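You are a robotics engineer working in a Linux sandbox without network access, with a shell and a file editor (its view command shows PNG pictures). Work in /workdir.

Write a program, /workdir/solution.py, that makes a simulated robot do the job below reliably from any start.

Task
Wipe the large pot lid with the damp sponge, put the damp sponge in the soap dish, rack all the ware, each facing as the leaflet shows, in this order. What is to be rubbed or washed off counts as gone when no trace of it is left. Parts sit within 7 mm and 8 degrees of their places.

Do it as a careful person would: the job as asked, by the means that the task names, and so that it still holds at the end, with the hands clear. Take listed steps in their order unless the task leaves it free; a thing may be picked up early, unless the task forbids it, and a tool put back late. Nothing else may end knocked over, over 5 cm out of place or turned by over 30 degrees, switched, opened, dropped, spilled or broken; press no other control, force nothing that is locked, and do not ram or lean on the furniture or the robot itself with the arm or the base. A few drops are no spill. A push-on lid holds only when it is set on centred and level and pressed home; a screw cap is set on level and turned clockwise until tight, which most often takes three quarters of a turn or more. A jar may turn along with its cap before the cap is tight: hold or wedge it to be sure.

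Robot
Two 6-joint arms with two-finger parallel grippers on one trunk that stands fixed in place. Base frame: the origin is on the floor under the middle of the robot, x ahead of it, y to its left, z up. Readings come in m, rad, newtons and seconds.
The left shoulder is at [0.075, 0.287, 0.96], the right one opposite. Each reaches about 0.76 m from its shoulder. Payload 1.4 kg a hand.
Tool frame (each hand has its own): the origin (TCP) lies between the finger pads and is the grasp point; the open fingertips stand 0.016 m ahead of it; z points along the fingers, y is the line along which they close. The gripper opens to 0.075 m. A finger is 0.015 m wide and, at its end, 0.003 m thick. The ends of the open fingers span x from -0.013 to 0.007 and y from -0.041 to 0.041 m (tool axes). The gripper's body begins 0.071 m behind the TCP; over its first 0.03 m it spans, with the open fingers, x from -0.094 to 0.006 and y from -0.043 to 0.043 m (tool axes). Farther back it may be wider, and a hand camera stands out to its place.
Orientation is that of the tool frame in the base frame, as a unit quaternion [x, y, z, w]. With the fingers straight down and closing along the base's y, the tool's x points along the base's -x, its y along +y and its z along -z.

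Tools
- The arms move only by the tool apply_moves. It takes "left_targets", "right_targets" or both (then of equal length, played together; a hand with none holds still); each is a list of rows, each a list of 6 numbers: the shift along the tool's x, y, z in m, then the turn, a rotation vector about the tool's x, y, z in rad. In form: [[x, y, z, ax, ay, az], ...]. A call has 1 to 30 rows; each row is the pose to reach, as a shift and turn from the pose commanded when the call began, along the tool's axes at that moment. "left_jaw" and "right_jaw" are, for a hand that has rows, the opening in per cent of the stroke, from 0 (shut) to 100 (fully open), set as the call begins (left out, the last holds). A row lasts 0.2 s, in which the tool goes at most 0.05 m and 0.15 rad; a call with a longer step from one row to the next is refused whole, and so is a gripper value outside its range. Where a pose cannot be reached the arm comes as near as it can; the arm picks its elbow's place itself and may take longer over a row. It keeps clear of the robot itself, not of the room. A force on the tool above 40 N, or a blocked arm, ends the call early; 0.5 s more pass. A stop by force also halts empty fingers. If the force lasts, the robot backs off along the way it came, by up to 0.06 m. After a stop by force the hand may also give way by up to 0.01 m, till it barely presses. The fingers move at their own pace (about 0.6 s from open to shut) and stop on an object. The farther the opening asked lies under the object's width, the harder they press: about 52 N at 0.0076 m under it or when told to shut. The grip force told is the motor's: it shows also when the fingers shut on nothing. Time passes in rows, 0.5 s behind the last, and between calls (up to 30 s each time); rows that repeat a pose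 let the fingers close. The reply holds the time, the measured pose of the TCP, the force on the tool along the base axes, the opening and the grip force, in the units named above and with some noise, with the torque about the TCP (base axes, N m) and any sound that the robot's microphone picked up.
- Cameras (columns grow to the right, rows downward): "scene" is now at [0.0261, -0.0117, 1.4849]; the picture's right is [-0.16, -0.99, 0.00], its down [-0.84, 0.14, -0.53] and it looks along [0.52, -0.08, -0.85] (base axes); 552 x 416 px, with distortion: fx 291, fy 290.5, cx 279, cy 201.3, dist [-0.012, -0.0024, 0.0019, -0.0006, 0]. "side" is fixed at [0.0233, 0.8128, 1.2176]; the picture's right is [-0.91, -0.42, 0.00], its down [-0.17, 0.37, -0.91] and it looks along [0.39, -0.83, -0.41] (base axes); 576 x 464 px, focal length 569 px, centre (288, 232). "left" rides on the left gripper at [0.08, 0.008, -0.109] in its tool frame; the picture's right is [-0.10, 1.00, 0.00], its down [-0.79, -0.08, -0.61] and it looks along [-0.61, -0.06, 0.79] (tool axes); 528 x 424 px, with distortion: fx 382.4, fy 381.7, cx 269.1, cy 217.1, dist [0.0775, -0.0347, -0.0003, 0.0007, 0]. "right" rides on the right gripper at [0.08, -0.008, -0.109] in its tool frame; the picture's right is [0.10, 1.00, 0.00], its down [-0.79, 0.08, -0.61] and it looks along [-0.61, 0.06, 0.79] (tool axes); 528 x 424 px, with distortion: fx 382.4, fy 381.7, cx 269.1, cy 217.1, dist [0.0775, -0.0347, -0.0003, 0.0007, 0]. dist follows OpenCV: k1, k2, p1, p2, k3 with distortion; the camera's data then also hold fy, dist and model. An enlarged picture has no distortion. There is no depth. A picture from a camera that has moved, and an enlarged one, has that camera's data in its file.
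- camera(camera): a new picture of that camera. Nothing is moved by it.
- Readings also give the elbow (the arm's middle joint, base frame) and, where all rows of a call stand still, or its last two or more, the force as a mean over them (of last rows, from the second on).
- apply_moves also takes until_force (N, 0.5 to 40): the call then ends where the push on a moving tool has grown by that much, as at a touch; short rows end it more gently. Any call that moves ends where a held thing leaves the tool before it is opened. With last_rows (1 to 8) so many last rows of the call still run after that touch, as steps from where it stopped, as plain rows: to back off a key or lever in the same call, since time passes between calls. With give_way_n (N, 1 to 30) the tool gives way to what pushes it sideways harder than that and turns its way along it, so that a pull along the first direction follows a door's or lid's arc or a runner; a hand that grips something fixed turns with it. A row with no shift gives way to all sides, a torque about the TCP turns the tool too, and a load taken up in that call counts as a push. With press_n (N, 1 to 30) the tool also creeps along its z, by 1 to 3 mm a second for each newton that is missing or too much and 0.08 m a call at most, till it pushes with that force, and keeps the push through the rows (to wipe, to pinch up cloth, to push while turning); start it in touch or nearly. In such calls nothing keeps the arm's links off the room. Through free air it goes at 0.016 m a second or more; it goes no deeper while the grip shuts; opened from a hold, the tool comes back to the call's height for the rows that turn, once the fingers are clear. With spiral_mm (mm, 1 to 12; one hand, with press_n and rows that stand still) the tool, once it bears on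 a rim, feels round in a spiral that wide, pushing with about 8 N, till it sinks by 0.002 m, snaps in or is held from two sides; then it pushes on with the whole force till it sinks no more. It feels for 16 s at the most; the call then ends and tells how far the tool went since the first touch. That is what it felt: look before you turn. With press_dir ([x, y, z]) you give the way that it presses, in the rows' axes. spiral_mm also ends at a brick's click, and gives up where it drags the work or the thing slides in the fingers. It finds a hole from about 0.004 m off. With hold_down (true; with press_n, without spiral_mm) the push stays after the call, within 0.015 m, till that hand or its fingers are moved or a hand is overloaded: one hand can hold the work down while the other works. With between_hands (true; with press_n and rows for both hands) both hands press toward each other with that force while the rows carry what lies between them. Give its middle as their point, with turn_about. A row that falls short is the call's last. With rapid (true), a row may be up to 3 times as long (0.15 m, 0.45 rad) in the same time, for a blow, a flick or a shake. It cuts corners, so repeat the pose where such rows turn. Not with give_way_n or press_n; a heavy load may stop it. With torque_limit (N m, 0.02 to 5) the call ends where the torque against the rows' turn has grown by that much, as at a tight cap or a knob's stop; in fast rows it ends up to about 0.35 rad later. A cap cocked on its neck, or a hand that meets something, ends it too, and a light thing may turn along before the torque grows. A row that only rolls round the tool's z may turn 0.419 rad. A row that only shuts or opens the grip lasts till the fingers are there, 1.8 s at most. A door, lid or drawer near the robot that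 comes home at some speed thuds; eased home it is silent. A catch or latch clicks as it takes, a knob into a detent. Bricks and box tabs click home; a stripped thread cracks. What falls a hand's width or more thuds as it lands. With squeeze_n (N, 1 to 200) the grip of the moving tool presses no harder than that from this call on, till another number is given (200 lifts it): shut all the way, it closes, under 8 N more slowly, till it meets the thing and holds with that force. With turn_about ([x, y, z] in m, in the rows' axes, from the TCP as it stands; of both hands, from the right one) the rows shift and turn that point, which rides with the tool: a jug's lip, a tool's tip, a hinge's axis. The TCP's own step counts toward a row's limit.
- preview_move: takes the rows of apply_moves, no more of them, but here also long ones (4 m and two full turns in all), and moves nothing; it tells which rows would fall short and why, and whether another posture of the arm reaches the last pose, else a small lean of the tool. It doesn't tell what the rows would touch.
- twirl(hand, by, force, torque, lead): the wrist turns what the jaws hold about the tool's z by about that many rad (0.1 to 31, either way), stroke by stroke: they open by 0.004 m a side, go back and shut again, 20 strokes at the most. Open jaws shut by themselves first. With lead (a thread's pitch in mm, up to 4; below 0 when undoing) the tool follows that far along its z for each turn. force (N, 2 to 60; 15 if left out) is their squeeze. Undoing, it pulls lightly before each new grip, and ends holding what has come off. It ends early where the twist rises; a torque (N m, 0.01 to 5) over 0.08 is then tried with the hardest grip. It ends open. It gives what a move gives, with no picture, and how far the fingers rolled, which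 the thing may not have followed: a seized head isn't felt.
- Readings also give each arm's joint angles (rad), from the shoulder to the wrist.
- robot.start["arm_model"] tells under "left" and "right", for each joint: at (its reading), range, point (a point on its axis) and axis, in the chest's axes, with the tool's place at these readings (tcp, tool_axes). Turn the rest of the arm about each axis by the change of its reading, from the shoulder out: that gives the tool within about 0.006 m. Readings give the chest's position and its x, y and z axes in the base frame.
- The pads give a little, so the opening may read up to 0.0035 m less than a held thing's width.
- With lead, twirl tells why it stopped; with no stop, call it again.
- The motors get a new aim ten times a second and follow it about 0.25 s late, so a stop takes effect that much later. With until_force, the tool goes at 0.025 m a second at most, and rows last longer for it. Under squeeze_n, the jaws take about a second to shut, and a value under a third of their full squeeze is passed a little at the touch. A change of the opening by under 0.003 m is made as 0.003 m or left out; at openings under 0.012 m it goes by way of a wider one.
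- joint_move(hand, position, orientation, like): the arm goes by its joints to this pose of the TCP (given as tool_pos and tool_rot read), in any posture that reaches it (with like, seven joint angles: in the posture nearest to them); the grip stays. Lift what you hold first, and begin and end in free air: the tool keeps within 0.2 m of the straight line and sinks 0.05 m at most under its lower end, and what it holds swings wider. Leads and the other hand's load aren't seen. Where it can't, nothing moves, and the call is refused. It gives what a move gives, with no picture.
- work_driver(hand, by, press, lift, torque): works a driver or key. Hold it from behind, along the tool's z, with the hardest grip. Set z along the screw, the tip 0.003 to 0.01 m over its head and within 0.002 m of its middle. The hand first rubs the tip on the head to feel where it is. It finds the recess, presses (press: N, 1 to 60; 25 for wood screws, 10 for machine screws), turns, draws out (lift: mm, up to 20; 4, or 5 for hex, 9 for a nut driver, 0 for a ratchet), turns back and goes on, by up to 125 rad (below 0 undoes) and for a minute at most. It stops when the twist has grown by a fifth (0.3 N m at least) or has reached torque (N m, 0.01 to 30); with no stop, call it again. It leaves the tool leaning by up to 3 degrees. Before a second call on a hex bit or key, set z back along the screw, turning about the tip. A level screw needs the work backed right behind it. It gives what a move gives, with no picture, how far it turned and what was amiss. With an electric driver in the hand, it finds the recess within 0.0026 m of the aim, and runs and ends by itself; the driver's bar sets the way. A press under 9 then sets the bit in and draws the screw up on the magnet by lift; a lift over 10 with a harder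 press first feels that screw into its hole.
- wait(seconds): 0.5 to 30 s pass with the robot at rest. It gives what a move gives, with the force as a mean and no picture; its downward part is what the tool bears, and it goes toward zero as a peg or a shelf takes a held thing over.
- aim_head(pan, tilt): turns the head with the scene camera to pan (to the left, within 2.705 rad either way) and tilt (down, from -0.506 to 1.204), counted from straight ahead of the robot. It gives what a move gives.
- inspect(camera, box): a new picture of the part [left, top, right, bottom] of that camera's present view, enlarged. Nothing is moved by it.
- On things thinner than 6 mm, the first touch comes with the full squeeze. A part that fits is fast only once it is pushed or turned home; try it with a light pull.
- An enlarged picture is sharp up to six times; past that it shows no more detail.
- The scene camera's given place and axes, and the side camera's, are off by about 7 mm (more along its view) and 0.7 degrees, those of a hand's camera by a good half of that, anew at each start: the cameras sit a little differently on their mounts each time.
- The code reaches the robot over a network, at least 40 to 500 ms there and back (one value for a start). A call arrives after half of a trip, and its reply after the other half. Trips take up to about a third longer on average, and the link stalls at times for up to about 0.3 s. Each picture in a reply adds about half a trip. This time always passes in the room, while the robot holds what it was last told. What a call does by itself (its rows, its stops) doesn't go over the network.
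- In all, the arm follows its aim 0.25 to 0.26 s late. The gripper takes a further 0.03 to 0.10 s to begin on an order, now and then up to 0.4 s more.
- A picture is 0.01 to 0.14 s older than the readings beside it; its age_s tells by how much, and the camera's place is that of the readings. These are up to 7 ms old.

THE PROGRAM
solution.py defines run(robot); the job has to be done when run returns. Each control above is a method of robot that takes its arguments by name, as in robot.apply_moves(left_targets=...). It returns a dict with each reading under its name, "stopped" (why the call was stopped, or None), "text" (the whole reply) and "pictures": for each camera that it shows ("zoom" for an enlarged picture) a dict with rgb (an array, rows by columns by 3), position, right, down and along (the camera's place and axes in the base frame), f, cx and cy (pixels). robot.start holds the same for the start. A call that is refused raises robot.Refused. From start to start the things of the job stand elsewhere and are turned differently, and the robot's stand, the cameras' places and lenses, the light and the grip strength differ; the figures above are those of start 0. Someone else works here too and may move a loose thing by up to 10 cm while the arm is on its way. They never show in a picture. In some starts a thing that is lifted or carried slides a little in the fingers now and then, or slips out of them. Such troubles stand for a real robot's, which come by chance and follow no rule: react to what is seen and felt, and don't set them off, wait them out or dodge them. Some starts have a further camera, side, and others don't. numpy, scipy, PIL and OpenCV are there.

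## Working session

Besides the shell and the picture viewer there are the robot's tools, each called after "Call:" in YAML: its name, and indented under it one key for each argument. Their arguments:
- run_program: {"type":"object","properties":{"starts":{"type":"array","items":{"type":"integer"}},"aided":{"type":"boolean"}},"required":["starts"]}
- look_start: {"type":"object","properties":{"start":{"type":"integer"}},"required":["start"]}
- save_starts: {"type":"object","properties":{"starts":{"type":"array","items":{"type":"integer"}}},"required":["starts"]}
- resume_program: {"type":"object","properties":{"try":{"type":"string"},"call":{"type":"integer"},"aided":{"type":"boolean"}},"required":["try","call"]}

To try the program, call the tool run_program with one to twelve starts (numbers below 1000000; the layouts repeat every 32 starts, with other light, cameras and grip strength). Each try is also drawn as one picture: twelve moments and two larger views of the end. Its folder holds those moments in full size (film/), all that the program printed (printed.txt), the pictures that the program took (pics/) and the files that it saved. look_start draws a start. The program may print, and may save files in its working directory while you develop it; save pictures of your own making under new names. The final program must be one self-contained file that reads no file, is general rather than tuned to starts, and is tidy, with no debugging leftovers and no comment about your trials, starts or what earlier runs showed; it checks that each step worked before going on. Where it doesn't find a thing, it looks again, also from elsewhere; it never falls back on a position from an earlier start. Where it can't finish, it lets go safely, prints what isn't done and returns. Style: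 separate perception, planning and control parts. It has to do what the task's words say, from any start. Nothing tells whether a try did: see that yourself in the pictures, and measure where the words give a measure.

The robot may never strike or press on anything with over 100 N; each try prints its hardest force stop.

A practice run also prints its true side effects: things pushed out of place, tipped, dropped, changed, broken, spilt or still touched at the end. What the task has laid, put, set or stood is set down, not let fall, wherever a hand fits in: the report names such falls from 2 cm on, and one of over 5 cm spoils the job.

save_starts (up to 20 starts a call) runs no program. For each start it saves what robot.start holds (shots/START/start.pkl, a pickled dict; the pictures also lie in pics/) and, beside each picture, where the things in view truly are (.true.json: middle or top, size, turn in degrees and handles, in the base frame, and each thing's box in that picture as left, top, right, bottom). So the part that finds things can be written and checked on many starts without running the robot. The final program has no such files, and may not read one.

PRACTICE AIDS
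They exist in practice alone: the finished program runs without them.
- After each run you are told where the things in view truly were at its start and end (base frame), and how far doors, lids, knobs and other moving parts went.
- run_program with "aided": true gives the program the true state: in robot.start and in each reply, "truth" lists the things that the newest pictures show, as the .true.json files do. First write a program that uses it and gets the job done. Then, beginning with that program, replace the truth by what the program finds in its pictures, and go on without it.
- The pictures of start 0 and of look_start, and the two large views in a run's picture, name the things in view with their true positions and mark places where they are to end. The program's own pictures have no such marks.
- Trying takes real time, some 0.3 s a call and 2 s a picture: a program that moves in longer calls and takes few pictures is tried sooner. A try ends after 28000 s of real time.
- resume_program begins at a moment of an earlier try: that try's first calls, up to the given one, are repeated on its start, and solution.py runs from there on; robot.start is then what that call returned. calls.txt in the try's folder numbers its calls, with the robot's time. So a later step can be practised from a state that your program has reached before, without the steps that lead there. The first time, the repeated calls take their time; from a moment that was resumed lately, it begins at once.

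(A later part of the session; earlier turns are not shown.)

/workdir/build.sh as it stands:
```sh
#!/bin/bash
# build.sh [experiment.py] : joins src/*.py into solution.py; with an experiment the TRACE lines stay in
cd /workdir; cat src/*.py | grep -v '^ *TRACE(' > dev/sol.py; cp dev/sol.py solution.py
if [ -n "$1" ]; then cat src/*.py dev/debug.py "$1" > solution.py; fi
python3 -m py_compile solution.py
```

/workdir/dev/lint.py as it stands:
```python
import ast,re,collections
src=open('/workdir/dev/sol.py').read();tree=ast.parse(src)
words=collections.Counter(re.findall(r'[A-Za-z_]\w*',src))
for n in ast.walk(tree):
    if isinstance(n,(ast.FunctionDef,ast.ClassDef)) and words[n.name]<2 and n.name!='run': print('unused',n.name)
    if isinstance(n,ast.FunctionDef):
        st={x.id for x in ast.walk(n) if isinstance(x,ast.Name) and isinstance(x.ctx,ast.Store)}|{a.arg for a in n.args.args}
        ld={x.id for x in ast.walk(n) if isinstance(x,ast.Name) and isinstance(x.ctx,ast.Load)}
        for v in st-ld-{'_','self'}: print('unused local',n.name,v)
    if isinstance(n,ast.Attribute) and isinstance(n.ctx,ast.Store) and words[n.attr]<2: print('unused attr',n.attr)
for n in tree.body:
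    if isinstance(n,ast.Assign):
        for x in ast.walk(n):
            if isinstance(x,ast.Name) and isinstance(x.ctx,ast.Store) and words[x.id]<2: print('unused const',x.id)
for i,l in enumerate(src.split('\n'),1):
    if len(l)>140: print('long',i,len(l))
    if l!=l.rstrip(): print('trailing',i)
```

```bash
cd /workdir && cat src/65_strategy.py
```

```text
# ======================================================================================
# Planning: which hand moves what, and in which order
# ======================================================================================

GOOD = 1.7  # the merit from which a plan is taken without looking further


class Site:
    """What is where on the table, and how the arms stand to it."""

    def __init__(self, calibrations):
        self.calibrations = calibrations
        self.drainer, self.middle, self.front = None, None, None  # its pose, its first place, the x of the table's edge
        self.things, self.seats, self.stain_seen, self.mishaps = [], [], False, []

    def loose(self, kind):
        return [thing for thing in self.things if thing.kind is kind and thing.seat is None]

    def the(self, kind):
        if not self.loose(kind):
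            raise Trouble(f"the {kind.name} is not in sight")
        return self.loose(kind)[0]

    def sponge_is_in_dish(self):
        return any(lies_in(sponge, dish) and not sponge.astray for sponge in self.loose(SPONGE) for dish in self.loose(DISH))

    def open_seats(self):
        return [seat for seat in self.seats if all(thing.seat is not seat for thing in self.things)]

    def racked_parts(self):
        return [part for thing in self.things if thing.seat for part in thing.parts]

    def move_drainer(self, at):
        moved, self.drainer = at @ inverse(self.drainer), at
        for seat in self.seats:
            seat.at, seat.rest = moved @ seat.at, moved @ seat.rest
        for thing in self.things:
            thing.at = thing.seat.rest if thing.seat else thing.at

    def obstacles(self, but=(), more=()):
        """The solids on the table, without some things and with others that are not there yet.

        What stands behind the drainer is left alone, and cups that could topple get a wide berth.
        """
        things = [thing for thing in self.things + list(more) if thing not in but]
        berths = [drum(thing.kind.radius + 0.002, 0.03, thing.kind.height + 0.005).moved(thing.at)
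                  for thing in things if thing.kind in (TUMBLER, CADDY) and not thing.seat]
        behind = block((self.middle[0] + 0.17, 1.3), (-0.9, self.middle[1] + 0.2), (0.0, 0.3))
        return ([behind] + [solid.moved(self.drainer) for solid in DRAINER_SOLIDS]
                + berths + [solid for thing in things for solid in thing.solids])

    def planner(self, hand, but=(), more=()):
        if self.drainer is None:
            solids = [block((0.1, 1.2), (-1.0, 1.0), (-0.1, 0.1))]
        else:
            solids = [block((self.front - 0.02, 1.3), (-1.0, 1.0), (-0.1, -SKIM))] + self.obstacles(but, more)
        return Planner(self.calibrations[hand], [part.moved(self.calibrations[hand].foot()) for part in TRUNK] + solids, self.mishaps)

    def free_spots(self, thing, step, but=(), more=()):
        """Poses on the table where a thing would stand clear, the nearest to it first."""
        (x, y, _), radius = self.middle, thing.kind.radius
        spots = corners(np.arange(self.front + 0.75 * radius, x + 0.1, step), y + np.arange(-0.52, 0.53, step), (0.0,))
        rings = np.vstack([circle(radius, 0.006, 24), circle(radius / 2, 0.006, 8)])
        spots = spots[clearance(spots[:, None] + rings, self.obstacles((thing, *but), more)) > 0.013]
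        return pose(None, spots[np.argsort(norm(spots - thing.at[:3, 3]))])


@dataclass
class Move:
    """A hand, its grasp on a thing, how the thing then hangs in it (both in the thing's frame), and where it goes."""
    merit: float
    hand: str
    thing: Thing
    grasp: np.ndarray
    hold: np.ndarray
    seat: Seat = None


def both(first, second):
    """The merit of two steps, mostly that of the worse."""
    return 0.6 * np.minimum(first, second) + 0.2 * (first + second)


def best_of(moves):
    return max((move for move in moves if move and move.merit > -np.inf), key=lambda move: move.merit, default=None)


def seat_on_table(kind, at):
    return Seat(kind, at, at[2, 3], kind.round)


def prospects(site, thing, places, seat, more=()):
    """For each pose at which a thing might lie, the best move that takes it from there to a seat, or None."""
    handling, spins, found = HANDLING[thing.kind], spins_of(thing.kind), [None] * len(places)
    if len(places) and toppled(places[0]):
        handling, spins = RIGHTING[thing.kind], spins[np.abs((places[0] @ spins)[:, 2, 1]) < 0.2]
    for hand in HANDS:
        planner = site.planner(hand, (thing,), more)
        for grasp, hold, cost in zip(handling.grasps, handling.holds, handling.costs):
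            turns = spins[(planner.ease(places[:, None] @ spins @ grasp) > 0).any(0)]
            seating = ways_to_seat(planner, seat, turns @ hold)[0] if len(turns) else np.zeros(0)
            turns, seating = turns[seating > -np.inf], seating[seating > -np.inf]
            if len(turns):
                scores = both(merits(planner, ways_to_take(places[:, None] @ turns @ grasp), handling.jaw), seating) - cost
                found = [best_of([old, Move(row.max(), hand, thing, turns[row.argmax()] @ grasp, turns[row.argmax()] @ hold, seat)])
                         for old, row in zip(found, scores)]
    return found


def direct_move(site, thing, seat):
    return prospects(site, thing, thing.at[None], seat)[0]


def plan_moves(site, things, seat):
    """The moves that bring one of these things to a seat: one, or two by way of a free spot; none if there is no way."""
    direct = best_of(direct_move(site, thing, seat) for thing in things)
    plans = [[direct]] if direct else []
    for thing in things:
        if plans and worth(plans[-1]) > GOOD:
            break
        places = site.free_spots(thing, 0.04)
        if not thing.kind.round:
            places = (places[:, None] @ spin(Z, degrees(0, 135, 45))).reshape(-1, 4, 4)
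        if toppled(thing.at):
            places = (places[:60:4, None] @ on_side(thing.kind, degrees(0, 330, 30))).reshape(-1, 4, 4)
        ahead = [(move, at) for move, at in zip(prospects(site, thing, places, seat), places) if move]
        for second, at in sorted(ahead, key=lambda found: -found[0].merit)[:16:2]:
            first = direct_move(site, thing, seat_on_table(thing.kind, at))
            if first:
                plans = sorted(plans + [[first, second]], key=worth)
                if first.merit > min(second.merit, 2.0):
                    break
    return max(plans, key=worth, default=[])


def worth(moves):
    return min(move.merit for move in moves) - 0.4 * (len(moves) - 1)


def righting_moves(site, stray):
    """The moves that stand a thing that has gone astray on a free spot; a toppled cup may first have to be laid otherwise."""
    seats, direct = [seat_on_table(stray.kind, spot) for spot in site.free_spots(stray, 0.07)[:24]], None
    for seat in seats:
        direct = best_of([direct, direct_move(site, stray, seat)])
        if direct and direct.merit > GOOD:
            return [direct]
    plans = [moves for seat in seats[:12:3] if toppled(stray.at) and (moves := plan_moves(site, [stray], seat))]
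    return max(plans + [[direct]] * bool(direct), key=worth, default=[])


def access(site, seat, more=()):
    """How well any hand can get at a seat, from -2 (not at all) up to GOOD."""
    handling, best = HANDLING[seat.kind], -2.0
    for hand in HANDS:
        planner = site.planner(hand, more=more)
        for k in np.argsort(handling.costs):
            best = max(best, ways_to_seat(planner, seat, handling.holds[k:k + 1])[0][0] - handling.costs[k])
            if best > GOOD:
                return GOOD
    return best


def next_moves(site, things):
    """The moves that bring one of these things to the first seat that can be filled well, and without barring the way to another.

    What has gone astray is first stood on the table.
    """
    plans, seats = [], [seat for seat in site.open_seats() if any(thing.kind is seat.kind for thing in things)]
    for thing in things:
        if moves := thing.astray and righting_moves(site, thing):
            plans.append((worth(moves), moves))
            if worth(moves) > 1.0:
                return moves
    for seat in seats:
        if moves := plan_moves(site, [thing for thing in things if thing.kind is seat.kind and not thing.astray], seat):
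            filled = [Thing(seat.kind, seat.rest, seat)]
            harms = [access(site, other) - after for other in seats if other is not seat
                     for after in [access(site, other, filled)] if after < GOOD]
            if worth(moves) > GOOD and max(harms, default=0.0) < 0.25:
                return moves
            plans.append((worth(moves) - 3 * max(harms, default=0.0), moves))
    return max(plans, key=lambda plan: plan[0], default=(0.0, []))[1]


# ----- drawing the drainer nearer

@dataclass
class Pull:
    """The fingers hook the drainer's front wire at `y` and draw it till its middle has slid by `slide`; it turns as it goes."""
    y: float
    slide: float

    @property
    def effect(self):
        return shift(-self.slide, 0.0, 0.0) @ spin(Z, self.slide * self.y / 0.026)


def plan_pull(site):
    """The pull, if any, that brings all seats well within reach; the drainer's middle stays within 38 mm of its place."""
    floor = corners(np.linspace(-TRAY_X, TRAY_X, 20), np.linspace(-TRAY_Y, TRAY_Y, 32), (0.006,))
    others, most = [solid for thing in site.things for solid in thing.solids], 0.038 - norm(site.drainer[:3, 3] - site.middle)

    def merit(pull):
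        trial = copy(site)
        trial.drainer, trial.things = site.drainer @ pull.effect, []
        if pull.slide and clearance(carried(trial.drainer, floor), others) < 0.008:
            return -np.inf
        filled = [Thing(seat.kind, seat.rest, seat) for seat in seats_in(trial.drainer)]
        return sum(access(trial, thing.seat, filled[:min(k, len(SLOTS))]) - GOOD for k, thing in enumerate(filled)) - 6 * pull.slide

    as_it_is = merit(Pull(0.0, 0.0))
    pulls = [Pull(y, slide) for y in (0.065, SLOT_Y) for slide in np.arange(most, 0.005, -0.007) if as_it_is < -0.3]
    best, pull = max(((merit(pull), pull) for pull in pulls), key=lambda found: found[0], default=(as_it_is, None))
    return pull if best > as_it_is + 0.2 else None


def way_to_pull(site, pull):
    """The hand for a pull and its poses: above, behind the wire, drawn back, and above again."""
    leans, wire = np.repeat(degrees(0, 30, 6), 2), shift(SLOTS[-1][1], pull.y, WIRE_Z)
    hooked = wire @ tool_pose((0.01, 0.0, 0.0), 0.0, leans, np.resize([np.pi / 2, -np.pi / 2], len(leans)))
    drawn = gap(pull.effect @ wire, wire)[0] - 0.008
    ways = site.drainer @ shift([0.0, 0.0, drawn, drawn], 0.0, 0.0) @ hooked[:, None] @ shift(0.0, 0.0, [-0.06, 0.002, 0.002, -0.06])
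    scores = np.array([merits(site.planner(hand), ways[:, [0, 3]], 0.0) + 3 * np.minimum(site.planner(hand).ease(ways).min(-1), 0.2)
                       for hand in HANDS]) - 2 * leans
    side, best = np.unravel_index(scores.argmax(), scores.shape)
    if scores.max() < 0.5:
        raise Trouble("no hand gets at the drainer to draw it nearer")
    return HANDS[side], ways[best]


# ----- wiping

WIPE_ARC, WIPE_SWING, WIPE_SLOPE = np.radians(20), np.radians(23), np.radians(14)


@dataclass
class WipePlan:
    """Where the lid is to lie, with x toward the wiping hand; how that holds the sponge, and the other the knob."""
    merit: float
    wiper: str
    holder: str
    at: np.ndarray
    hold: np.ndarray
    knob_grasp: np.ndarray

    def stroke(self, angles, height):
        return shift(0.0, 0.0, height) @ self.at @ sponge_on_dome(angles, WIPE_SLOPE) @ self.hold

    def aside(self, distance):
        """Where the wiping hand waits."""
        return self.stroke(0.0, 0.06) @ shift(0.0, 0.0, -distance)

    def on_knob(self, angles):
        return self.at @ spin(Z, angles) @ self.knob_grasp


def wipe_plan(site, wiper, holder, hold, places, costs):
    """The best plan to wipe the lid at one of these poses with this hold on the sponge, or None."""
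    moved = site.loose(LARGE_LID) + site.loose(SPONGE)
    wiping, holding = site.planner(wiper, moved), site.planner(holder, moved)
    grasps, swings = spin(Z, degrees(150, 210, 15)) @ BY_KNOB.grasps[1], np.array([-WIPE_SWING, 0.0, WIPE_SWING])
    local = WipePlan(0.0, wiper, holder, np.eye(4), hold, grasps[:, None])
    strokes = np.concatenate([local.stroke(np.array([-WIPE_ARC, 0.0, WIPE_ARC]), 0.0), [local.aside(0.04)]])
    ways = places[:, None, None] @ np.concatenate([ways_to_take(grasps)[:, :-2], local.on_knob(swings)], 1)
    near = (wiping.ease(places[:, None] @ strokes).min(-1) > 0) & (holding.ease(ways).min(-1).max(-1) > 0)
    held = merits(holding, ways[near], BY_KNOB.jaw) - [0.3, 0.1, 0.0, 0.1, 0.3]
    scores = both(merits(wiping, places[near, None] @ strokes, 0.04), held.max(-1, initial=-np.inf)) - costs[near]
    for k in np.argsort(-scores)[:np.isfinite(scores).sum()]:
        plan = WipePlan(scores[k], wiper, holder, places[near][k], hold, grasps[held[k].argmax()])
        other = [solid for q in holding.calibration.joints(plan.on_knob(swings))[0] for solid in arm_solids(holding.calibration, q, 0.046)]
        if Planner(wiping.calibration, other).room(plan.at @ strokes, hand_points(0.04)).min() > 0.018:
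            return plan
    return None


def covers(at, sponge):
    """Whether the large lid, laid at this pose, would come too near the sponge."""
    return clearance(carried(at, np.vstack([circle(r, 0.006) for r in (0.04, LARGE_LID.radius)])), sponge.solids) < 0.01


def plan_wipe(site):
    """Where and how to wipe; it costs merit if the lid has to be moved for it, or the sponge."""
    lid, sponge = site.the(LARGE_LID), site.the(SPONGE)
    spots = np.concatenate([[shift(*lid.at[:2, 3], 0.0)], site.free_spots(lid, 0.02, (sponge,))])
    costs, headings = 0.3 * (np.arange(len(spots)) > 0) + 0.6 * covers(spots, sponge), spin(Z, degrees(0, 345, 15))
    places, costs = (spots[:, None] @ headings).reshape(-1, 4, 4), np.repeat(costs, len(headings))
    holds = HANDLING[SPONGE].grasps[[5, 6, 4]]
    plan = best_of(wipe_plan(site, wiper, holder, hold, places, costs + 0.4 * k)
                   for wiper, holder in (HANDS, HANDS[::-1]) for k, hold in enumerate(holds))
    if plan is None:
        raise Trouble("there is no room for both hands at the lid")
    return plan


def move_aside(site, sponge, plan):
    """A move that takes the sponge out of the lid's way, to where it can be taken again."""
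    lid, moves = Thing(LARGE_LID, plan.at), []
    for spot in site.free_spots(sponge, 0.03, more=(lid,))[:24]:
        for at in spot @ spin(Z, degrees(0, 135, 45)):
            onward = prospects(site, sponge, at[None], seat_on_dome(lid, heading(plan.at)), (lid,))[0]
            move = onward and direct_move(site, sponge, seat_on_table(SPONGE, at))
            if move:
                moves.append(replace(move, merit=both(move.merit, onward.merit)))
        if moves and best_of(moves).merit > 2.0:
            break
    return best_of(moves)


def grip_for_wiping(site, sponge, plan):
    """The move by which the wiping hand takes the sponge, where it lies, in its hold for wiping; or None."""
    grasps = spins_of(SPONGE) @ plan.hold
    scores = merits(site.planner(plan.wiper, (sponge,)), ways_to_take(sponge.at @ grasps), STROKE)
    return best_of(Move(score, plan.wiper, sponge, grasp, grasp) for score, grasp in zip(scores, grasps))
```

```bash
cd /workdir && cat src/85_steps.py; ls runs/046_start99 | head; tail -5 runs/046_start99/log.txt | cut -c1-200
```

```text
# ======================================================================================
# Control: taking things and putting them down
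# ======================================================================================

LOOSE_GRIP = 5.0


class Handler(Workplace):
    """Takes things and sets them down, and checks each of these steps."""

    def look_closely(self, hand, thing, reach):
        """Update a lying thing's pose from the hand's camera, unless too little of it shows."""
        view = self.arms[hand].look()
        carried_ = {arm.held: Thing(arm.held.kind, arm.at @ arm.in_hand) for arm in self.arms.values() if arm.held}
        for other in (carried_.get(other, other) for other in self.site.things if other is not thing):
            if view.project(other.at[:3, 3])[1] < view.project(thing.at[:3, 3])[1]:
                view.hide(other.parts)
        if view.shows(thing.parts) > 0.1:
            at = sight_lying(view, thing, reach)
            if at is None:
                raise Trouble(f"the {thing.kind.name} is not where it was")
            thing.at = at

    def check_grip(self, hand):
        arm = self.arms[hand]
        least, most = HANDLING[arm.held.kind].widths
        if not least < arm.opening < most:
            name, arm.held = arm.held.kind.name, None
            raise Trouble(f"the {name} is not in the fingers")
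        if arm.held.kind is PLATE:
            arm.in_hand = plate_in_fingers(arm.in_hand, arm.opening)

    def shut_on(self, move):
        """Shut the fingers gently, then firmly; tells whether they have a good bite of the thing."""
        arm, handling = self.arms[move.hand], HANDLING[move.thing.kind]
        arm.settle()
        arm.grip(0.0, min(handling.squeeze, 15.0))
        TRACE("shut", arm, move.thing)
        if not max(handling.bite, handling.widths[0]) < arm.opening < handling.widths[1]:
            arm.grip(handling.jaw)
            return False
        arm.held, arm.in_hand = move.thing, inverse(move.hold)
        if move.thing.kind is not PLATE and handling.squeeze > 15.0:
            arm.grip(0.0, handling.squeeze)
        return True

    def grasp(self, move, depth=0.0):
        """Close in on a thing, looking at it twice on the way, and shut the fingers on it; failing that, a little deeper."""
        hand, thing, arm = move.hand, move.thing, self.arms[move.hand]
        self.go(hand, ways_to_take(thing.at @ move.grasp)[0], HANDLING[thing.kind].jaw)
        self.look_closely(hand, thing, 0.014)
        for deeper in (0.0, 0.002, 0.004):
            arm.follow(ways_to_take(thing.at @ move.grasp)[2 if deeper else 1:3], 0.1)
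            arm.settle(0.0015)
            self.look_closely(hand, thing, 0.014 if deeper else 0.008)
            entry, grasp = ways_to_take(thing.at @ move.grasp)[3:5]
            arm.follow([entry])
            arm.settle(0.002)
            if arm.feel(nudged(grasp, gap(grasp, entry) * (depth + deeper) / ENTRY_BACK)) > 0.013:
                break
            if self.shut_on(move):
                return
        raise Trouble(f"the fingers do not get round the {thing.kind.name}")

    def take(self, move):
        """Grasp and lift a thing.  A plate that does not line up with the fingers is put back and taken less deep."""
        arm, thing = self.arms[move.hand], move.thing
        for depth in (0.0, -0.0015, -0.003):
            if arm.held:
                self.put(move.hand, Seat(PLATE, thing.at, any_way_round=False))
            self.site.mishaps.append(thing.at @ move.grasp)
            self.grasp(move, depth)
            self.site.mishaps.pop()
            arm.follow([ways_to_take(thing.at @ move.grasp)[-1]], 0.05)
            arm.grip(0.0, HANDLING[thing.kind].squeeze)
            TRACE("lifted", arm, thing)
            self.check_grip(move.hand)
            if thing.kind is not PLATE or thing.astray or arm.opening < 0.003:
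                return

    def way_to(self, hand, seat):
        (merit,), (way,) = ways_to_seat(self.planner(hand), seat, inverse(self.arms[hand].in_hand)[None])
        if merit == -np.inf:
            raise Trouble(f"there is no way to the place of the {seat.kind.name}")
        return way

    def take_aim(self, hand, seat, way):
        """The way to a seat, corrected by a look at the held thing and at what is to bear it."""
        arm, was_in_hand, moved = self.arms[hand], self.arms[hand].in_hand, np.eye(4)
        self.check_grip(hand)
        view = arm.look()
        if seat.kind is not SPONGE:
            views = [view, self.around((arm.at @ arm.in_hand)[:3, 3])]
            seen = sight_held([view.seen_from(arm.at) for view in views], seat.kind, arm.in_hand, arm.opening)
            arm.in_hand = arm.in_hand if seen is None else seen
        if seat.host:
            was = seat.host.at
            self.look_closely(hand, seat.host, 0.02)
            moved = seat.host.at @ inverse(was)
            seat.at = moved @ seat.at
        if seat.racked:
            for thing in self.site.things:
                view.hide(Thing(thing.kind, arm.at @ arm.in_hand).parts if thing is arm.held else thing.parts, margin=6)
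            self.sight(hand, view, False)
        return moved @ way @ was_in_hand @ inverse(arm.in_hand)

    def lower(self, hand, seat, way):
        """Go down a way by feel; tells whether the held thing got to its end.  For the last step a plate is held loosely."""
        arm = self.arms[hand]
        arm.follow(way[:2])
        arm.settle()
        for T in way[2:-2]:
            left = arm.feel(T, 10.0)
            TRACE("in", arm, arm.held, left)
            self.check_grip(hand)
            if left > 0.012:
                return False
        if seat.kind is PLATE:
            arm.grip(0.0, LOOSE_GRIP)
        left = arm.feel(way[-2], 10.0)
        TRACE("in", arm, arm.held, left)
        if seat.kind is not PLATE:
            self.check_grip(hand)
        return left < 0.012 and gap(arm.at, way[-2])[2] < 0.007 if seat.racked else left < (0.03 if seat.kind is PLATE else 0.012)

    def put(self, hand, seat):
        arm, thing = self.arms[hand], self.arms[hand].held
        for _ in range(4):
            way = self.way_to(hand, seat)
            self.go(hand, way[0])
            TRACE("hover", arm, thing)
            way = self.take_aim(hand, seat, way)
            planner = self.planner(hand)
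            if planner.ease(way).min() < -0.1 or planner.room(way, hand_points(arm.opening)).min() < -0.002:
                continue
            if self.lower(hand, seat, way):
                thing.at, thing.seat = (seat.rest, seat) if seat.racked else (way[-2] @ arm.in_hand, None)
                if thing.kind is PLATE and not seat.racked:
                    thing.at = seat.at
                thing.astray = not seat.racked and toppled(thing.at)
                return self.let_go(hand, way[-1])
            self.site.mishaps.append(way[-2])
            arm.grip(0.0, HANDLING[thing.kind].squeeze)
            arm.follow([shift(0.0, 0.0, way[0][2, 3] - arm.at[2, 3]) @ arm.at], 0.04)
        raise Trouble(f"the {thing.kind.name} does not go into its place")

    def let_go(self, hand, *way_out):
        arm, thing = self.arms[hand], self.arms[hand].held
        arm.grip(max(HANDLING[thing.kind].release, arm.opening + 0.007))
        arm.held = None
        arm.follow(way_out, 0.05)
        TRACE("out", arm, thing)

    def carry(self, move=None):
        if move is None:
            raise Trouble("a thing cannot be brought to its place")
        TRACE("move", move)
        self.park(*(hand for hand in HANDS if hand != move.hand))
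        seat, was = move.seat, copy(move.thing)
        self.take(move)
        if seat.host and seat.host.kind is DISH and lies_in(was, seat.host):
            as_the_hand_sees = pose(None, gap(move.thing.at, was.at)[:3])
            seat.host.at, seat = as_the_hand_sees @ seat.host.at, replace(seat, at=as_the_hand_sees @ seat.at, host=None)
        self.put(move.hand, seat)

    def set_down(self, hand):
        """Get rid of a held thing: on the nearest free spot, or else on whatever lies under it."""
        arm, thing = self.arms[hand], self.arms[hand].held
        thing.at = arm.at @ arm.in_hand
        planner, hold = self.planner(hand), inverse(arm.in_hand)[None]
        seats = (Seat(thing.kind, spot @ spin(Z, turn))
                 for spot in self.site.free_spots(thing, 0.03) for turn in ([0.0] if thing.kind.round else degrees(0, 150, 30)))
        try:
            self.put(hand, next(seat for seat in seats if ways_to_seat(planner, seat, hold)[0][0] > 0.5))
        except (Trouble, StopIteration):
            if arm.held:
                lowest = min(part[:, 2].min() for part in Thing(thing.kind, arm.at @ arm.in_hand).parts)
                arm.follow([shift(0.0, 0.0, -lowest) @ arm.at], 0.025, until_force=8.0)
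                self.let_go(hand, arm.at @ shift(0.0, 0.0, -0.05))

    def free_hands(self):
        """After trouble: empty both hands and get them clear of the things."""
        for hand in sorted(HANDS, key=lambda hand: not (self.arms[hand].held and self.arms[hand].held.kind is SPONGE)):
            arm = self.arms[hand]
            if arm.held and not HANDLING[arm.held.kind].widths[0] < arm.opening:
                arm.held = None
            if not arm.held:
                arm.grip(max(arm.jaw, arm.opening + 0.012))
            if arm.at[2, 3] < 0.2:
                back = arm.at if arm.held else arm.at @ shift(0.0, 0.0, -0.03)
                arm.follow([back, shift(0.0, 0.0, 0.04) @ back], 0.05)
            if arm.held:
                self.set_down(hand)
            self.park(hand)


calls.txt
film.png
printed.txt
solution.pytail: cannot open 'runs/046_start99/log.txt' for reading: No such file or directory
```

```bash
cd /workdir && cat src/90_job.py
```

```text
# ======================================================================================
# The job
# ======================================================================================

class Wiping:
    """One hand holds the large lid by its knob and turns it, the other rubs it with the sponge."""

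    def __init__(self, handler, plan):
        self.handler, self.plan, self.swing = handler, plan, 0.0
        self.wiper, self.holder = handler.arms[plan.wiper], handler.arms[plan.holder]
        self.lid, self.sponge = handler.site.the(LARGE_LID), handler.site.the(SPONGE)
        plan.at = shift(*self.lid.at[:2, 3], 0.0) @ spin(Z, heading(plan.at))

    def knob_move(self):
        grasp = spin(Z, heading(self.plan.at) + self.swing - heading(self.lid.at)) @ self.plan.knob_grasp
        return Move(0.0, self.plan.holder, self.lid, grasp, grasp)

    def take_up(self):
        """Take the sponge, by way of a rest on the lid if it cannot be taken in the right hold where it lies; then the knob."""
        handler, site, plan = self.handler, self.handler.site, self.plan
        move = grip_for_wiping(site, self.sponge, plan)
        if move is None or move.merit < GOOD:
            handler.carry(*plan_moves(site, [self.sponge], seat_on_dome(self.lid, heading(plan.at)))[:1])
            handler.park(plan.holder)
            move = grip_for_wiping(site, self.sponge, plan)
        if move is None:
            raise Trouble("the sponge is not yet where the wiping hand can take it")
        handler.take(move)
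        self.wiper.in_hand = inverse(plan.hold)
        handler.go(plan.wiper, plan.aside(0.12))
        handler.grasp(self.knob_move())

    def swing_to(self, angle):
        self.holder.follow(self.plan.on_knob(np.linspace(self.swing, angle, 5)[1:]), 0.1)
        self.holder.settle(0.002)
        self.swing = angle

    def turn_lid(self, facing):
        """Turn the lid, stroke by stroke, until this angle of it faces the wiping hand."""
        left = np.angle(np.exp(1j * (heading(self.plan.at) - facing - heading(self.lid.at))))
        while abs(left) > 0.04:
            stroke = np.clip(self.swing + left, -WIPE_SWING, WIPE_SWING) - self.swing
            if abs(stroke) > 0.04:
                self.swing_to(self.swing + stroke)
                left, self.lid.at = left - stroke, self.plan.at @ spin(Z, heading(self.lid.at) + stroke - heading(self.plan.at))
            else:
                self.holder.grip(BY_KNOB.release)
                self.holder.held = None
                self.swing_to(-self.swing)
                self.handler.look_closely(self.plan.holder, self.lid, 0.02)
                self.holder.follow([self.lid.at @ self.knob_move().grasp])
                if not self.handler.shut_on(self.knob_move()):
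                    raise Trouble("the knob is not in the fingers")
        self.handler.check_grip(self.plan.holder)

    def rub(self, depth):
        plan = self.plan
        self.wiper.follow([plan.stroke(0.0, 0.025), plan.stroke(0.0, 0.004)], 0.15)
        there_and_back = WIPE_ARC * np.array([0.0] + 2 * [0.5, 1.0, 0.5, 0.0, -0.5, -1.0, -0.5, 0.0])
        rubbed = self.wiper.follow(plan.stroke(there_and_back, -depth), 0.11)
        TRACE("rubbed", self.wiper, self.sponge)
        self.wiper.follow([plan.stroke(0.0, 0.025)], 0.15)
        self.handler.check_grip(plan.wiper)
        if not rubbed:
            raise Trouble("the sponge was stopped on the lid")

    def clean(self):
        """Rub along the stain and beyond its ends; while any of it shows, all round the lid."""
        along, around = [(degrees(-45, 45, 45), 0.008), (degrees(-66, 66, 44), 0.011)], [(degrees(-160, 160, 40), 0.011)]
        for rounds in [along] * self.handler.site.stain_seen + [around]:
            for facings, depth in rounds:
                now = np.angle(np.exp(1j * (heading(self.plan.at) - heading(self.lid.at))))
                for facing in facings if now < 0 else facings[::-1]:
                    self.turn_lid(facing)
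                    self.rub(depth)
                self.wiper.follow([self.plan.aside(0.08)], 0.15)
                TRACE("seen", is_clean(self.holder.look(), self.lid, self.holder.at))
            if is_clean(self.holder.look(), self.lid, self.holder.at):
                return
        raise Trouble("the stain does not come off")

    def finish(self):
        self.handler.let_go(self.plan.holder, self.holder.at @ shift(0.0, 0.0, -0.06))
        self.handler.park(self.plan.holder)


class Job(Handler):
    def __init__(self, robot):
        super().__init__(robot)
        self.wiped = False
        self.troubles = (Trouble, robot.Refused, ValueError, cv2.error)  # the last two: a fit or search had nothing to work on

    def recover(self):
        """Empty the hands, get them clear and look again."""
        for _ in range(3):
            try:
                self.free_hands()
                return self.site.drainer is None or self.survey()
            except self.troubles as trouble:
                print(f"More trouble: {trouble}.")
                TRACE("trouble", trouble)
        raise Trouble("the hands do not get clear")

    def attempt(self, step, tries):
        """Do a step; after trouble, recover and start it anew."""
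        for _ in range(tries):
            try:
                step()
                return True
            except self.troubles as trouble:
                print(f"Trouble: {trouble}.")
                TRACE("trouble", trouble)
                self.recover()
        return False

    def get_ready(self):
        self.park()
        self.find_drainer()
        self.survey()
        for hand in HANDS:
            self.calibrate(hand)
        if missing_from(self.site.things):
            self.survey()

    def wipe_lid(self):
        site = self.site
        if site.the(LARGE_LID).astray:
            self.carry(*righting_moves(site, site.the(LARGE_LID)))
            self.survey()
        lid, sponge, plan = site.the(LARGE_LID), site.the(SPONGE), plan_wipe(site)
        TRACE("wipe", plan)
        if covers(plan.at, sponge):
            self.carry(move_aside(site, sponge, plan))
        if norm(gap(plan.at, lid.at)[:2]) > 0.001:
            self.carry(direct_move(site, lid, seat_on_table(LARGE_LID, plan.at)))
            self.survey()
            if norm(gap(plan.at, site.the(LARGE_LID).at)[:2]) > 0.015:
                raise Trouble("the large lid is not where it was put")
        wiping = Wiping(self, plan)
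        wiping.take_up()
        wiping.clean()
        self.wiped = True
        wiping.finish()
        seat = seat_in_dish(site.the(DISH))
        if ways_to_seat(self.planner(plan.wiper), seat, plan.hold[None])[0][0] < GOOD:
            seat = seat_on_dome(wiping.lid, heading(plan.at))
        self.put(plan.wiper, seat)
        if seat.host.kind is DISH:
            self.survey()

    def put_sponge_away(self):
        """Bring the sponge into the dish; there, set it nearer the middle if it is off."""
        site = self.site
        for _ in range(3):
            sponge, seat = site.the(SPONGE), seat_in_dish(site.the(DISH))
            if not site.sponge_is_in_dish():
                self.carry(*plan_moves(site, [sponge], seat)[:1])
            elif move := not is_centred(sponge, seat.host) and direct_move(site, sponge, seat):
                self.carry(move)
            else:
                return
            self.survey()
        if not site.sponge_is_in_dish():
            raise Trouble("the sponge is not in the soap dish")

    def draw_drainer_near(self):
        """Where the far seats are at the edge of the arms' reach, hook the drainer's front wire and slide it a little nearer."""
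        pull = plan_pull(self.site)
        TRACE("pull", pull)
        if pull:
            hand, way = way_to_pull(self.site, pull)
            arm = self.arms[hand]
            self.go(hand, way[0], 0.0)
            arm.settle()
            if arm.feel(way[1]) > 0.008:
                raise Trouble("the fingers do not get behind the drainer's wire")
            arm.drag(way[2])
            TRACE("drawn", arm)
            arm.follow([nudged(arm.at, np.r_[0.006 * self.site.drainer[:3, 0], 0, 0, 0])], 0.03)
            arm.follow([arm.at @ shift(0.0, 0.0, -0.06)], 0.04)
            self.survey()

    def rack_one(self, move):
        self.carry(move)
        self.survey(move.thing if move.seat.racked else None)

    def rack_ware(self):
        for _ in range(4):
            self.attempt(self.draw_drainer_near, 1)
        tries = {(kind, astray): 6 if astray else 4 + 3 * kind.count for kind in WARE for astray in (False, True)}
        while moves := next_moves(self.site, [thing for kind in WARE for thing in self.site.loose(kind) if tries[kind, thing.astray]]):
            tries[moves[0].thing.kind, moves[0].thing.astray] -= 1
            self.attempt(lambda: self.rack_one(moves[0]), 1)
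            TRACE("checkpoint", moves[0])

    def left_undone(self):
        site = self.site
        return (["wiping the large lid"] * (not self.wiped) + ["putting the sponge in the soap dish"] * (not site.sponge_is_in_dish())
                + [f"racking a {seat.kind.name}" for seat in site.open_seats()] + ["racking the ware"] * (not site.seats)
                + [f"seating a {thing.kind.name} properly" for thing in site.things if thing.askew])

    def do(self):
        if (self.attempt(self.get_ready, 3) and self.attempt(lambda: self.wiped or self.wipe_lid(), 8)
                and self.attempt(self.put_sponge_away, 4)):
            self.rack_ware()


def run(robot):
    job = Job(robot)
    try:
        job.do()
    except job.troubles as trouble:
        print(f"Giving up: {trouble}.")
    undone = job.left_undone()
    print(f"Not done: {'; '.join(undone)}." if undone else "The job is done.")
```

```bash
cd /workdir && cat runs/046_start99/printed.txt | cut -c1-200; tail -2 runs/046_start99/calls.txt | cut -c1-200; diff runs/046_start99/solution.py solution.py | wc -l; ls -la --time-style=full-iso runs/046_start99 runs/045_start99/printed.txt solution.py
```

```text
t: 1273.4
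left_tool_pos: [0.1925, 0.5473, 0.9804]
left_tool_rot: [-0.462, 0.887, 0.02, 0.002]
left_wrist_force: [0.2, 1.2, -0.5]
left_wrist_torque: [0.01, -0.02, 0.02]
left_opening: 0.0
left_grip_force: 42.5
left_joint angles: [-1.045, 0.175, 0.0, 1.632, 1.311, 1.602, -0.086]
left_elbow: [0.0931, 0.3569, 1.2201]
right_tool_pos: [0.3062, -0.4159, 0.8157]
right_tool_rot: [-0.021, 0.959, 0.003, 0.284]
right_wrist_force: [-0.1, -0.2, -0.2]
right_wrist_torque: [0.01, 0.03, 0.02]
right_opening: 0.075
right_grip_force: 0.0
right_joint angles: [-0.546, -0.026, 0.0, 2.632, 0.037, 1.269, -0.513]
right_elbow: [0.0708, -0.3069, 1.2239]
right hand out of reach, approached as far as the arm can: row 1 (row 1: the arm would meet the robot's body; short by 0.004 m and 0.0 rad)
right joints allow a turn about the tool's z of: [2.793, -1.571]
chest position: [-0.0001, 0.0003, 0.9601]
chest axes: [[1.0, 0.0, 0.0], [0.0, 1.0, 0.0], [0.0, 0.0, 1.0]]
head pan, tilt: [0.014, 1.031]
t: 1274.3
left_tool_pos: [0.1925, 0.5473, 0.9804]
left_tool_rot: [-0.462, 0.887, 0.02, 0.002]
left_wrist_force: [0.2, 0.7, 0.0]
left_wrist_torque: [-0.02, 0.0, 0.0]
left_opening: 0.0
left_grip_force: 42.7
left_joint angles: [-1.045, 0.175, 0.0, 1.632, 1.311, 1.602, -0.086]
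left_elbow: [0.0931, 0.3569, 1.2201]
right_tool_pos: [0.3062, -0.4159, 0.8157]
right_tool_rot: [-0.021, 0.959, 0.003, 0.284]
right_wrist_force: [0.5, -0.1, 0.0]
right_wrist_torque: [0.04, 0.02, 0.02]
right_opening: 0.075
right_grip_force: 0.0
right_joint angles: [-0.546, -0.026, 0.0, 2.632, 0.037, 1.269, -0.513]
right_elbow: [0.0708, -0.3069, 1.2239]
right hand out of reach, approached as far as the arm can: row 1 (row 1: the arm would meet the robot's body; short by 0.004 m and 0.0 rad)
right joints allow a turn about the tool's z of: [2.793, -1.571]
chest position: [-0.0001, 0.0003, 0.9601]
chest axes: [[1.0, 0.0, 0.0], [0.0, 1.0, 0.0], [0.0, 0.0, 1.0]]
head pan, tilt: [0.014, 1.031]
750 1274.9 s camera
751 1275.2 s inspect
2403
-rw-r--r-- 1 agent agent     60 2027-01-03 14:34:10.932521100 +0000 runs/045_start99/printed.txt
-rw-r--r-- 1 agent agent 122869 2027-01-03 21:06:01.168954896 +0000 solution.py

runs/046_start99:
total 1228
drwxr-xr-x   2 agent agent    4096 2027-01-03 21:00:18.402223043 +0000 .
drwxr-xr-x 154 agent agent    4096 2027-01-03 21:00:18.402223043 +0000 ..
-rw-r--r--   1 agent agent   17349 1970-01-01 00:00:00.000000000 +0000 calls.txt
-rw-r--r--   1 agent agent 1218331 1970-01-01 00:00:00.000000000 +0000 film.png
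-rw-r--r--   1 agent agent    1943 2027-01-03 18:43:42.896648011 +0000 printed.txt
-rw-r--r--   1 agent agent     282 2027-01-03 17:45:01.333470521 +0000 solution.py
```

```bash
cd /workdir && cat src/70_control.py src/80_workplace.py
```

```text
# ======================================================================================
# Control: one arm
# ======================================================================================

class Arm:
    """One arm's readings and moves.  Poses are true poses of the tool in the world."""

    FRICTION = np.array([0.0005, 0.004, 0.0, 0.01, 0.007, 0.008])  # how far each joint trails its command

    def __init__(self, robot, hand, base):
        self.robot, self.hand = robot, hand
        self.note(robot.start)
        mount = inverse(forward(hand, self.q)) @ View(robot.start["pictures"][hand]).told
        self.calibration = Calibration(hand, base, mount)
        self.aim, self.command, self.lead, self.trim = self.q, self.q, np.zeros(6), np.zeros(6)
        self.jaw, self.adrift = STROKE, False
        self.held, self.in_hand = None, None  # a thing, and its pose in the tool frame

    def note(self, reply):
        self.q = np.array(reply[f"{self.hand}_joint angles"])[JOINTS]
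        self.opening, self.force = reply[f"{self.hand}_opening"], np.array(reply[f"{self.hand}_wrist_force"])
        self.stopped, self.fell_short = reply.get("stopped"), "out of reach" in reply.get("text", "")

    @property
    def at(self):
        return self.calibration.tool(self.q)

    @property
    def miss(self):
        return norm(gap(forward(self.hand, self.aim), forward(self.hand, self.q))[:3])

    def play(self, qs, jaw=None, **options):
        """Run through joint readings, a row for each, with the joints' friction made up for."""
        self.jaw = self.jaw if jaw is None else float(np.clip(jaw, 0.0, STROKE))
        commands = [self.command]
        for q in qs:
            self.lead = np.clip(self.lead + 3 * (q - self.aim), -self.FRICTION, self.FRICTION)
            self.aim = q
            commands.append(q + self.lead + self.trim)
        for first in range(0, len(qs), 30):
            tools = forward(self.hand, commands[first:first + 31])
            relative = inverse(tools[0]) @ tools[1:]
            rows = np.c_[relative[:, :3, 3], rotvec(relative[:, :3, :3])].tolist()
            self.note(self.robot.apply_moves(**{f"{self.hand}_targets": rows, f"{self.hand}_jaw": 100 * self.jaw / STROKE}, **options))
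            self.command, self.adrift = commands[first + len(rows)], self.adrift or self.fell_short
            if self.stopped:
                way = np.vstack([np.linspace(a, b, 30) for a, b in zip(commands[first:first + 30], commands[first + 1:])])
                self.command = way[norm(forward(self.hand, way)[:, :3, 3] - forward(self.hand, self.q)[:3, 3]).argmin()]
                self.aim, self.adrift = self.command - self.lead - self.trim, True
                return False
        return True

    def anchor(self):
        """After a stop the commanded pose is known only roughly; in free air, set it afresh."""
        if self.adrift:
            T = forward(self.hand, self.q)
            try:
                self.note(self.robot.joint_move(hand=self.hand, position=T[:3, 3].tolist(), like=np.insert(self.q, 2, 0.0).tolist(),
                                                orientation=Rotation.from_matrix(T[:3, :3]).as_quat().tolist()))
            except self.robot.Refused:
                return
            self.aim = self.command = backward(self.hand, T)[0]
            self.lead, self.trim, self.adrift = np.zeros(6), np.zeros(6), False

    def settle(self, tolerance=0.001, tries=4):
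        """Correct the command until the tool is at its aim."""
        for _ in range(tries):
            miss = gap(forward(self.hand, self.aim), forward(self.hand, self.q))
            if norm(miss[:3]) < tolerance and norm(miss[3:]) < 10 * tolerance:
                return
            short = np.clip(self.aim - self.q, -0.05, 0.05)
            self.trim = self.trim + 0.7 * short
            self.lead = np.clip(self.lead + [0.0, 0.5, 0.0, 1.0, 1.0, 1.0] * short, -self.FRICTION, self.FRICTION)
            self.play([self.aim])

    def follow(self, poses, speed=0.06, jaw=None, **options):
        """Move on straight lines through poses, at about this speed (m/s); tells whether it got there."""
        last, qs = self.calibration.tool(self.aim), []
        for T in poses:
            step = gap(T, last)
            count = int(np.ceil(max(norm(step[:3]), 0.2 * norm(step[3:]), 1e-4) / (0.2 * speed)))
            qs += list(self.calibration.joints(between(last, T, count))[0])
            last = T
        return self.play(subdivided(self.hand, [self.aim] + qs, 0.035, 0.11), jaw, **options)

    def feel(self, T, force=8.0):
        """Move to a pose unless something is in the way; gives the distance that is left."""
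        left = norm(gap(T, self.at)[:3])
        for _ in range(3):
            before, arrived = left, self.follow([T], 0.025, until_force=force)
            left = norm(gap(T, self.at)[:3])
            if arrived or left < 0.005 or left > before - 0.004:
                break
        return left

    def drag(self, T):
        """Pull something along until the tool is at a pose; the aim runs ahead as far as the soft arm trails it."""
        along = gap(T, self.at)[:3] / norm(gap(T, self.at)[:3])
        for ahead in np.arange(0.0, 0.04, 0.004):
            if gap(T, self.at)[:3] @ along < 0.002 or not self.follow([pose(None, ahead * along) @ T], 0.025, until_force=20.0):
                return

    def travel(self, way, jaw=None):
        """Go along a planned way, slowly at both ends."""
        qs = subdivided(self.hand, np.vstack([self.aim, way[1:]]), 0.033, 0.11)
        ends = np.vstack([self.aim, qs])
        rows = np.vstack([(ends[0] + ends[1]) / 2, qs[:-1], (ends[-2] + ends[-1]) / 2, qs[-1], qs[-1]])
        if not self.play(rows, jaw) or self.miss > 0.035:
            raise Trouble(f"the {self.hand} arm was stopped on its way")

    def grip(self, opening, squeeze=None):
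        self.play([self.aim], opening, **({} if squeeze is None else {"squeeze_n": squeeze}))

    def look(self):
        """A picture from the hand's camera, with the hand masked out."""
        view = View(self.robot.camera(camera=self.hand)["pictures"][self.hand])
        view.hide(hand_parts(self.opening), self.calibration.mount(), 4 if self.calibration.mount_fit else 12)
        view.at = self.at @ self.calibration.mount()
        return view


# ======================================================================================
# Control: moving among the things, and keeping track of them
# ======================================================================================

TABLE_HEIGHT = 0.742
PARKED = {"left": tool_pose((0.2, 0.55, 0.24), 1.0), "right": tool_pose((0.17, -0.58, 0.24), -1.1)}


class Workplace:
    """Keeps the site up to date and brings the arms to poses in it."""

    def __init__(self, robot):
        self.robot, self.scene = robot, None
        self.lost = []  # the kind of each thing that has been looked for in vain
        self.orderly = None  # the last view from above in which nothing was seen astray
        self.arms = {hand: Arm(robot, hand, shift(0.0, 0.0, -TABLE_HEIGHT)) for hand in HANDS}
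        self.site = Site({hand: arm.calibration for hand, arm in self.arms.items()})

    # ----- moves

    def planner(self, hand):
        """A planner that also knows the other arm as it stands, and what that holds."""
        other = self.arms[HANDS[1 - HANDS.index(hand)]]
        planner = self.site.planner(hand, [arm.held for arm in self.arms.values()],
                                    [Thing(other.held.kind, other.at @ other.in_hand)] if other.held else [])
        planner.solids += arm_solids(other.calibration, other.q, other.opening)
        return planner

    def go(self, hand, T, jaw=None):
        """Travel to a tool pose, clear of everything."""
        arm, planner = self.arms[hand], self.planner(hand)
        body = hand_points(arm.opening if arm.held else max(arm.opening, jaw or 0.0))
        if arm.held:
            body = np.vstack([body] + [carried(arm.in_hand, solid.hull()) for solid in arm.held.kind.solids])
        arm.anchor()
        if planner.ease(T) < -0.1 or planner.room(T, body) < -0.004:
            raise Trouble(f"the {hand} hand cannot get there")
        arm.travel(planner.route(arm.aim, arm.calibration.joints(T)[0], body), jaw)

    def park(self, *hands):
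        for hand in hands or sorted(HANDS, key=lambda hand: -self.arms[hand].at[2, 3]):
            if not self.arms[hand].held and norm(gap(self.arms[hand].at, PARKED[hand])[:3]) > 0.05:
                self.go(hand, PARKED[hand])

    # ----- the scene camera

    def enlarged(self, box):
        view = View(self.robot.inspect(camera="scene", box=box)["pictures"]["zoom"])
        view.at = self.scene.at @ inverse(self.scene.told) @ view.told
        return view

    def overhead(self, area):
        """A sharp view of an area, joined from enlarged pictures of the scene camera."""
        return overhead_view([self.enlarged(box) for box in zoom_boxes(self.scene, area, 4)], area)

    def around(self, point):
        """An enlarged picture of the scene camera about a point, with the arms masked out."""
        view = self.enlarged(zoom_boxes(self.scene, point + circle(0.07), 4)[0])
        for arm in self.arms.values():
            view.hide([solid.hull() for solid in arm_solids(arm.calibration, arm.q, arm.opening)])
        return view

    def find_drainer(self):
        """Fix the world frame on the drainer."""
        self.scene = View(self.robot.camera(camera="scene")["pictures"]["scene"])
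        site, found = self.site, locate_drainer(self.scene)
        if found is None:
            raise Trouble("the drainer is not in sight")
        level = shift(0.0, 0.0, -found[2, 3])
        self.scene.at = level @ self.scene.told
        view = self.overhead(carried(level @ found, corners((-0.16, 0.16), (-0.24, 0.24), (0.0, 0.07))))
        upright = shift(*found[:2, 3], 0.0) @ spin(Z, heading(found))
        fit = fit_pose([view], drainer_edges, inverse(level @ found) @ view.at, inverse(upright) @ view.at,
                       (0.02, 0.015), (6, 4, 3, 2, 2, 2), True)
        found = inverse(level) @ view.at @ inverse(fit.at)
        site.drainer = shift(*found[:2, 3], 0.0) @ spin(Z, heading(found))
        self.scene.at = site.drainer @ inverse(found) @ self.scene.told
        site.middle, site.front, site.seats = site.drainer[:3, 3], table_front(self.scene, site.drainer), seats_in(site.drainer)
        for arm in self.arms.values():
            arm.calibration.base = shift(0.0, 0.0, -found[2, 3])

    def search(self, view):
        """Add the missing things that a picture shows.

        The large lid's x is turned to its stain.  In the dish the sponge lies higher, and its foot is lost in shade.
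        """
        site, view = self.site, view.without(self.site.racked_parts(), 1)
        for thing in find_things(view, site.drainer, site.things):
            site.things.append(thing)
            if thing.kind is LARGE_LID:
                stain = find_stain(view, thing)
                thing.at, site.stain_seen = thing.at @ spin(Z, stain or 0.0), stain is not None
        if site.sponge_is_in_dish():
            place = site.the(SPONGE).at[:3, 3]
            place[:] = *view.on_level(view.project(place)[0], DISH.height / 2)[:2], DISH_FLOOR

    def look_around(self):
        """Search the table from above with the hands' cameras until nothing is missing."""
        for hand in HANDS:
            for x, y in ((0.05, 0.42), (-0.2, 0.45), (-0.24, 0.15)):
                planner = self.planner(hand)
                tools = viewpoints(planner, [self.site.middle + [x, -SIDE[hand] * y, 0.0]], 0.045)
                if len(tools) and missing_from(self.site.things):
                    self.go(hand, loftiest(planner, tools), STROKE)
                    view = self.arms[hand].look()
                    self.search(view)
                    TRACE("survey", view, True)
            self.park(hand)

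    def search_strays(self, view, expected):
        """Look, where the table has changed, for fallen things: those newly missing, or found far from where they were expected."""
        site = self.site
        spots = site.middle + corners(np.arange(-0.38, 0.26, 0.025), np.arange(-0.66, 0.66, 0.025), (0.0,))
        moved = [thing for thing in site.things if not thing.seat and not any(
            old.kind is thing.kind and not old.astray and norm((old.at - thing.at) @ [0.0, 0.0, 0.1, 1.0]) < 0.012 for old in expected)]
        missing = missing_from(site.things + [Thing(kind, None) for kind in self.lost])
        for kind, found in [(thing.kind, thing) for thing in moved] + [(kind, None) for kind in missing]:
            others = [thing for thing in site.things if thing is not found]
            relief = Relief([carried(site.drainer, part) for part in DRAINER_WHITE + DRAINER_DARK]
                            + [solid.hull() for thing in others for solid in thing.solids])
            bare = view.without([part for thing in others if thing.kind in (kind, *CUPS) for part in thing.parts], 3)
            score, at = find_stray(bare, self.orderly, kind, relief, spots)
            TRACE("stray", bare, kind, None, score, at, found)
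            if score > (edge_scores([bare], thing_edges(kind), found.at)[0] + 0.05 if found else 0.45):
                site.things = others + [Thing(kind, at, astray=at[2, 2] < 0.997 or at[2, 3] > 0.004)]

    def survey(self, just_racked=None):
        """Find anew the drainer and all that is not in it, and see whether the thing just racked is in its seat."""
        self.park()
        site, expected = self.site, self.site.things
        view = self.overhead(site.middle + corners((-0.42, 0.26), (-0.7, 0.7), (0.0, 0.09)))
        site.move_drainer(sight_drainer_from_above(view.without(site.racked_parts()), site.drainer))
        doubtful = just_racked if just_racked and not is_seated(view, just_racked.seat) else None
        site.things = [thing for thing in site.things if thing.seat and thing is not doubtful]
        self.search(view)
        for seat in site.open_seats():
            if seat.kind in missing_from(site.things) and self.orderly and is_seated(view, seat, 0.55):
                site.things.append(Thing(seat.kind, seat.rest, seat))
        if self.orderly:
            self.search_strays(view.without(site.racked_parts(), 1), expected)
        TRACE("survey", view, not doubtful)
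        if not any(thing.astray for thing in site.things):
            self.orderly = view
        if all(arm.calibration.mount_fit for arm in self.arms.values()):
            if missing_from(site.things) not in ([], self.lost):
                self.look_around()
            if doubtful and doubtful.kind in missing_from(site.things):
                site.things.append(replace(doubtful, askew=True))
            self.lost = missing_from(site.things)

    # ----- the hands' cameras

    def sight(self, hand, view, search):
        """Improve an arm's calibration by a picture that shows the drainer."""
        arm, expected = self.arms[hand], inverse(self.site.drainer) @ view.at
        fit = sight_drainer(view, expected, search and len(arm.calibration.sightings) < 2) or search and sight_drainer(view, expected, True)
        TRACE("sighted", arm, view, fit)
        if fit:
            arm.calibration.add(arm.q, fit, self.site.drainer)

    def calibrate(self, hand):
        arm, views, visited = self.arms[hand], [], []
        while len(arm.calibration.sightings) < 7 or not arm.calibration.mount_fit:
            if len(views) > 16:
                raise Trouble(f"the {hand} camera does not make out the drainer")
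            self.go(hand, looking_pose(self.planner(hand), self.site.drainer, visited), STROKE)
            visited.append(arm.q)
            views.append(arm.look())
            self.sight(hand, views[-1], True)
            if len(views) > 3 and not arm.calibration.mount_fit:
                arm.calibration.mount_fit = sight_fingers(views, arm.opening, arm.calibration.nominal_mount)
                arm.calibration.solve()
        self.park(hand)
```

```bash
cd /workdir && ./build.sh && python3 dev/lint.py; cp solution.py dev/clean_047.py
```

```text
(no output)
```

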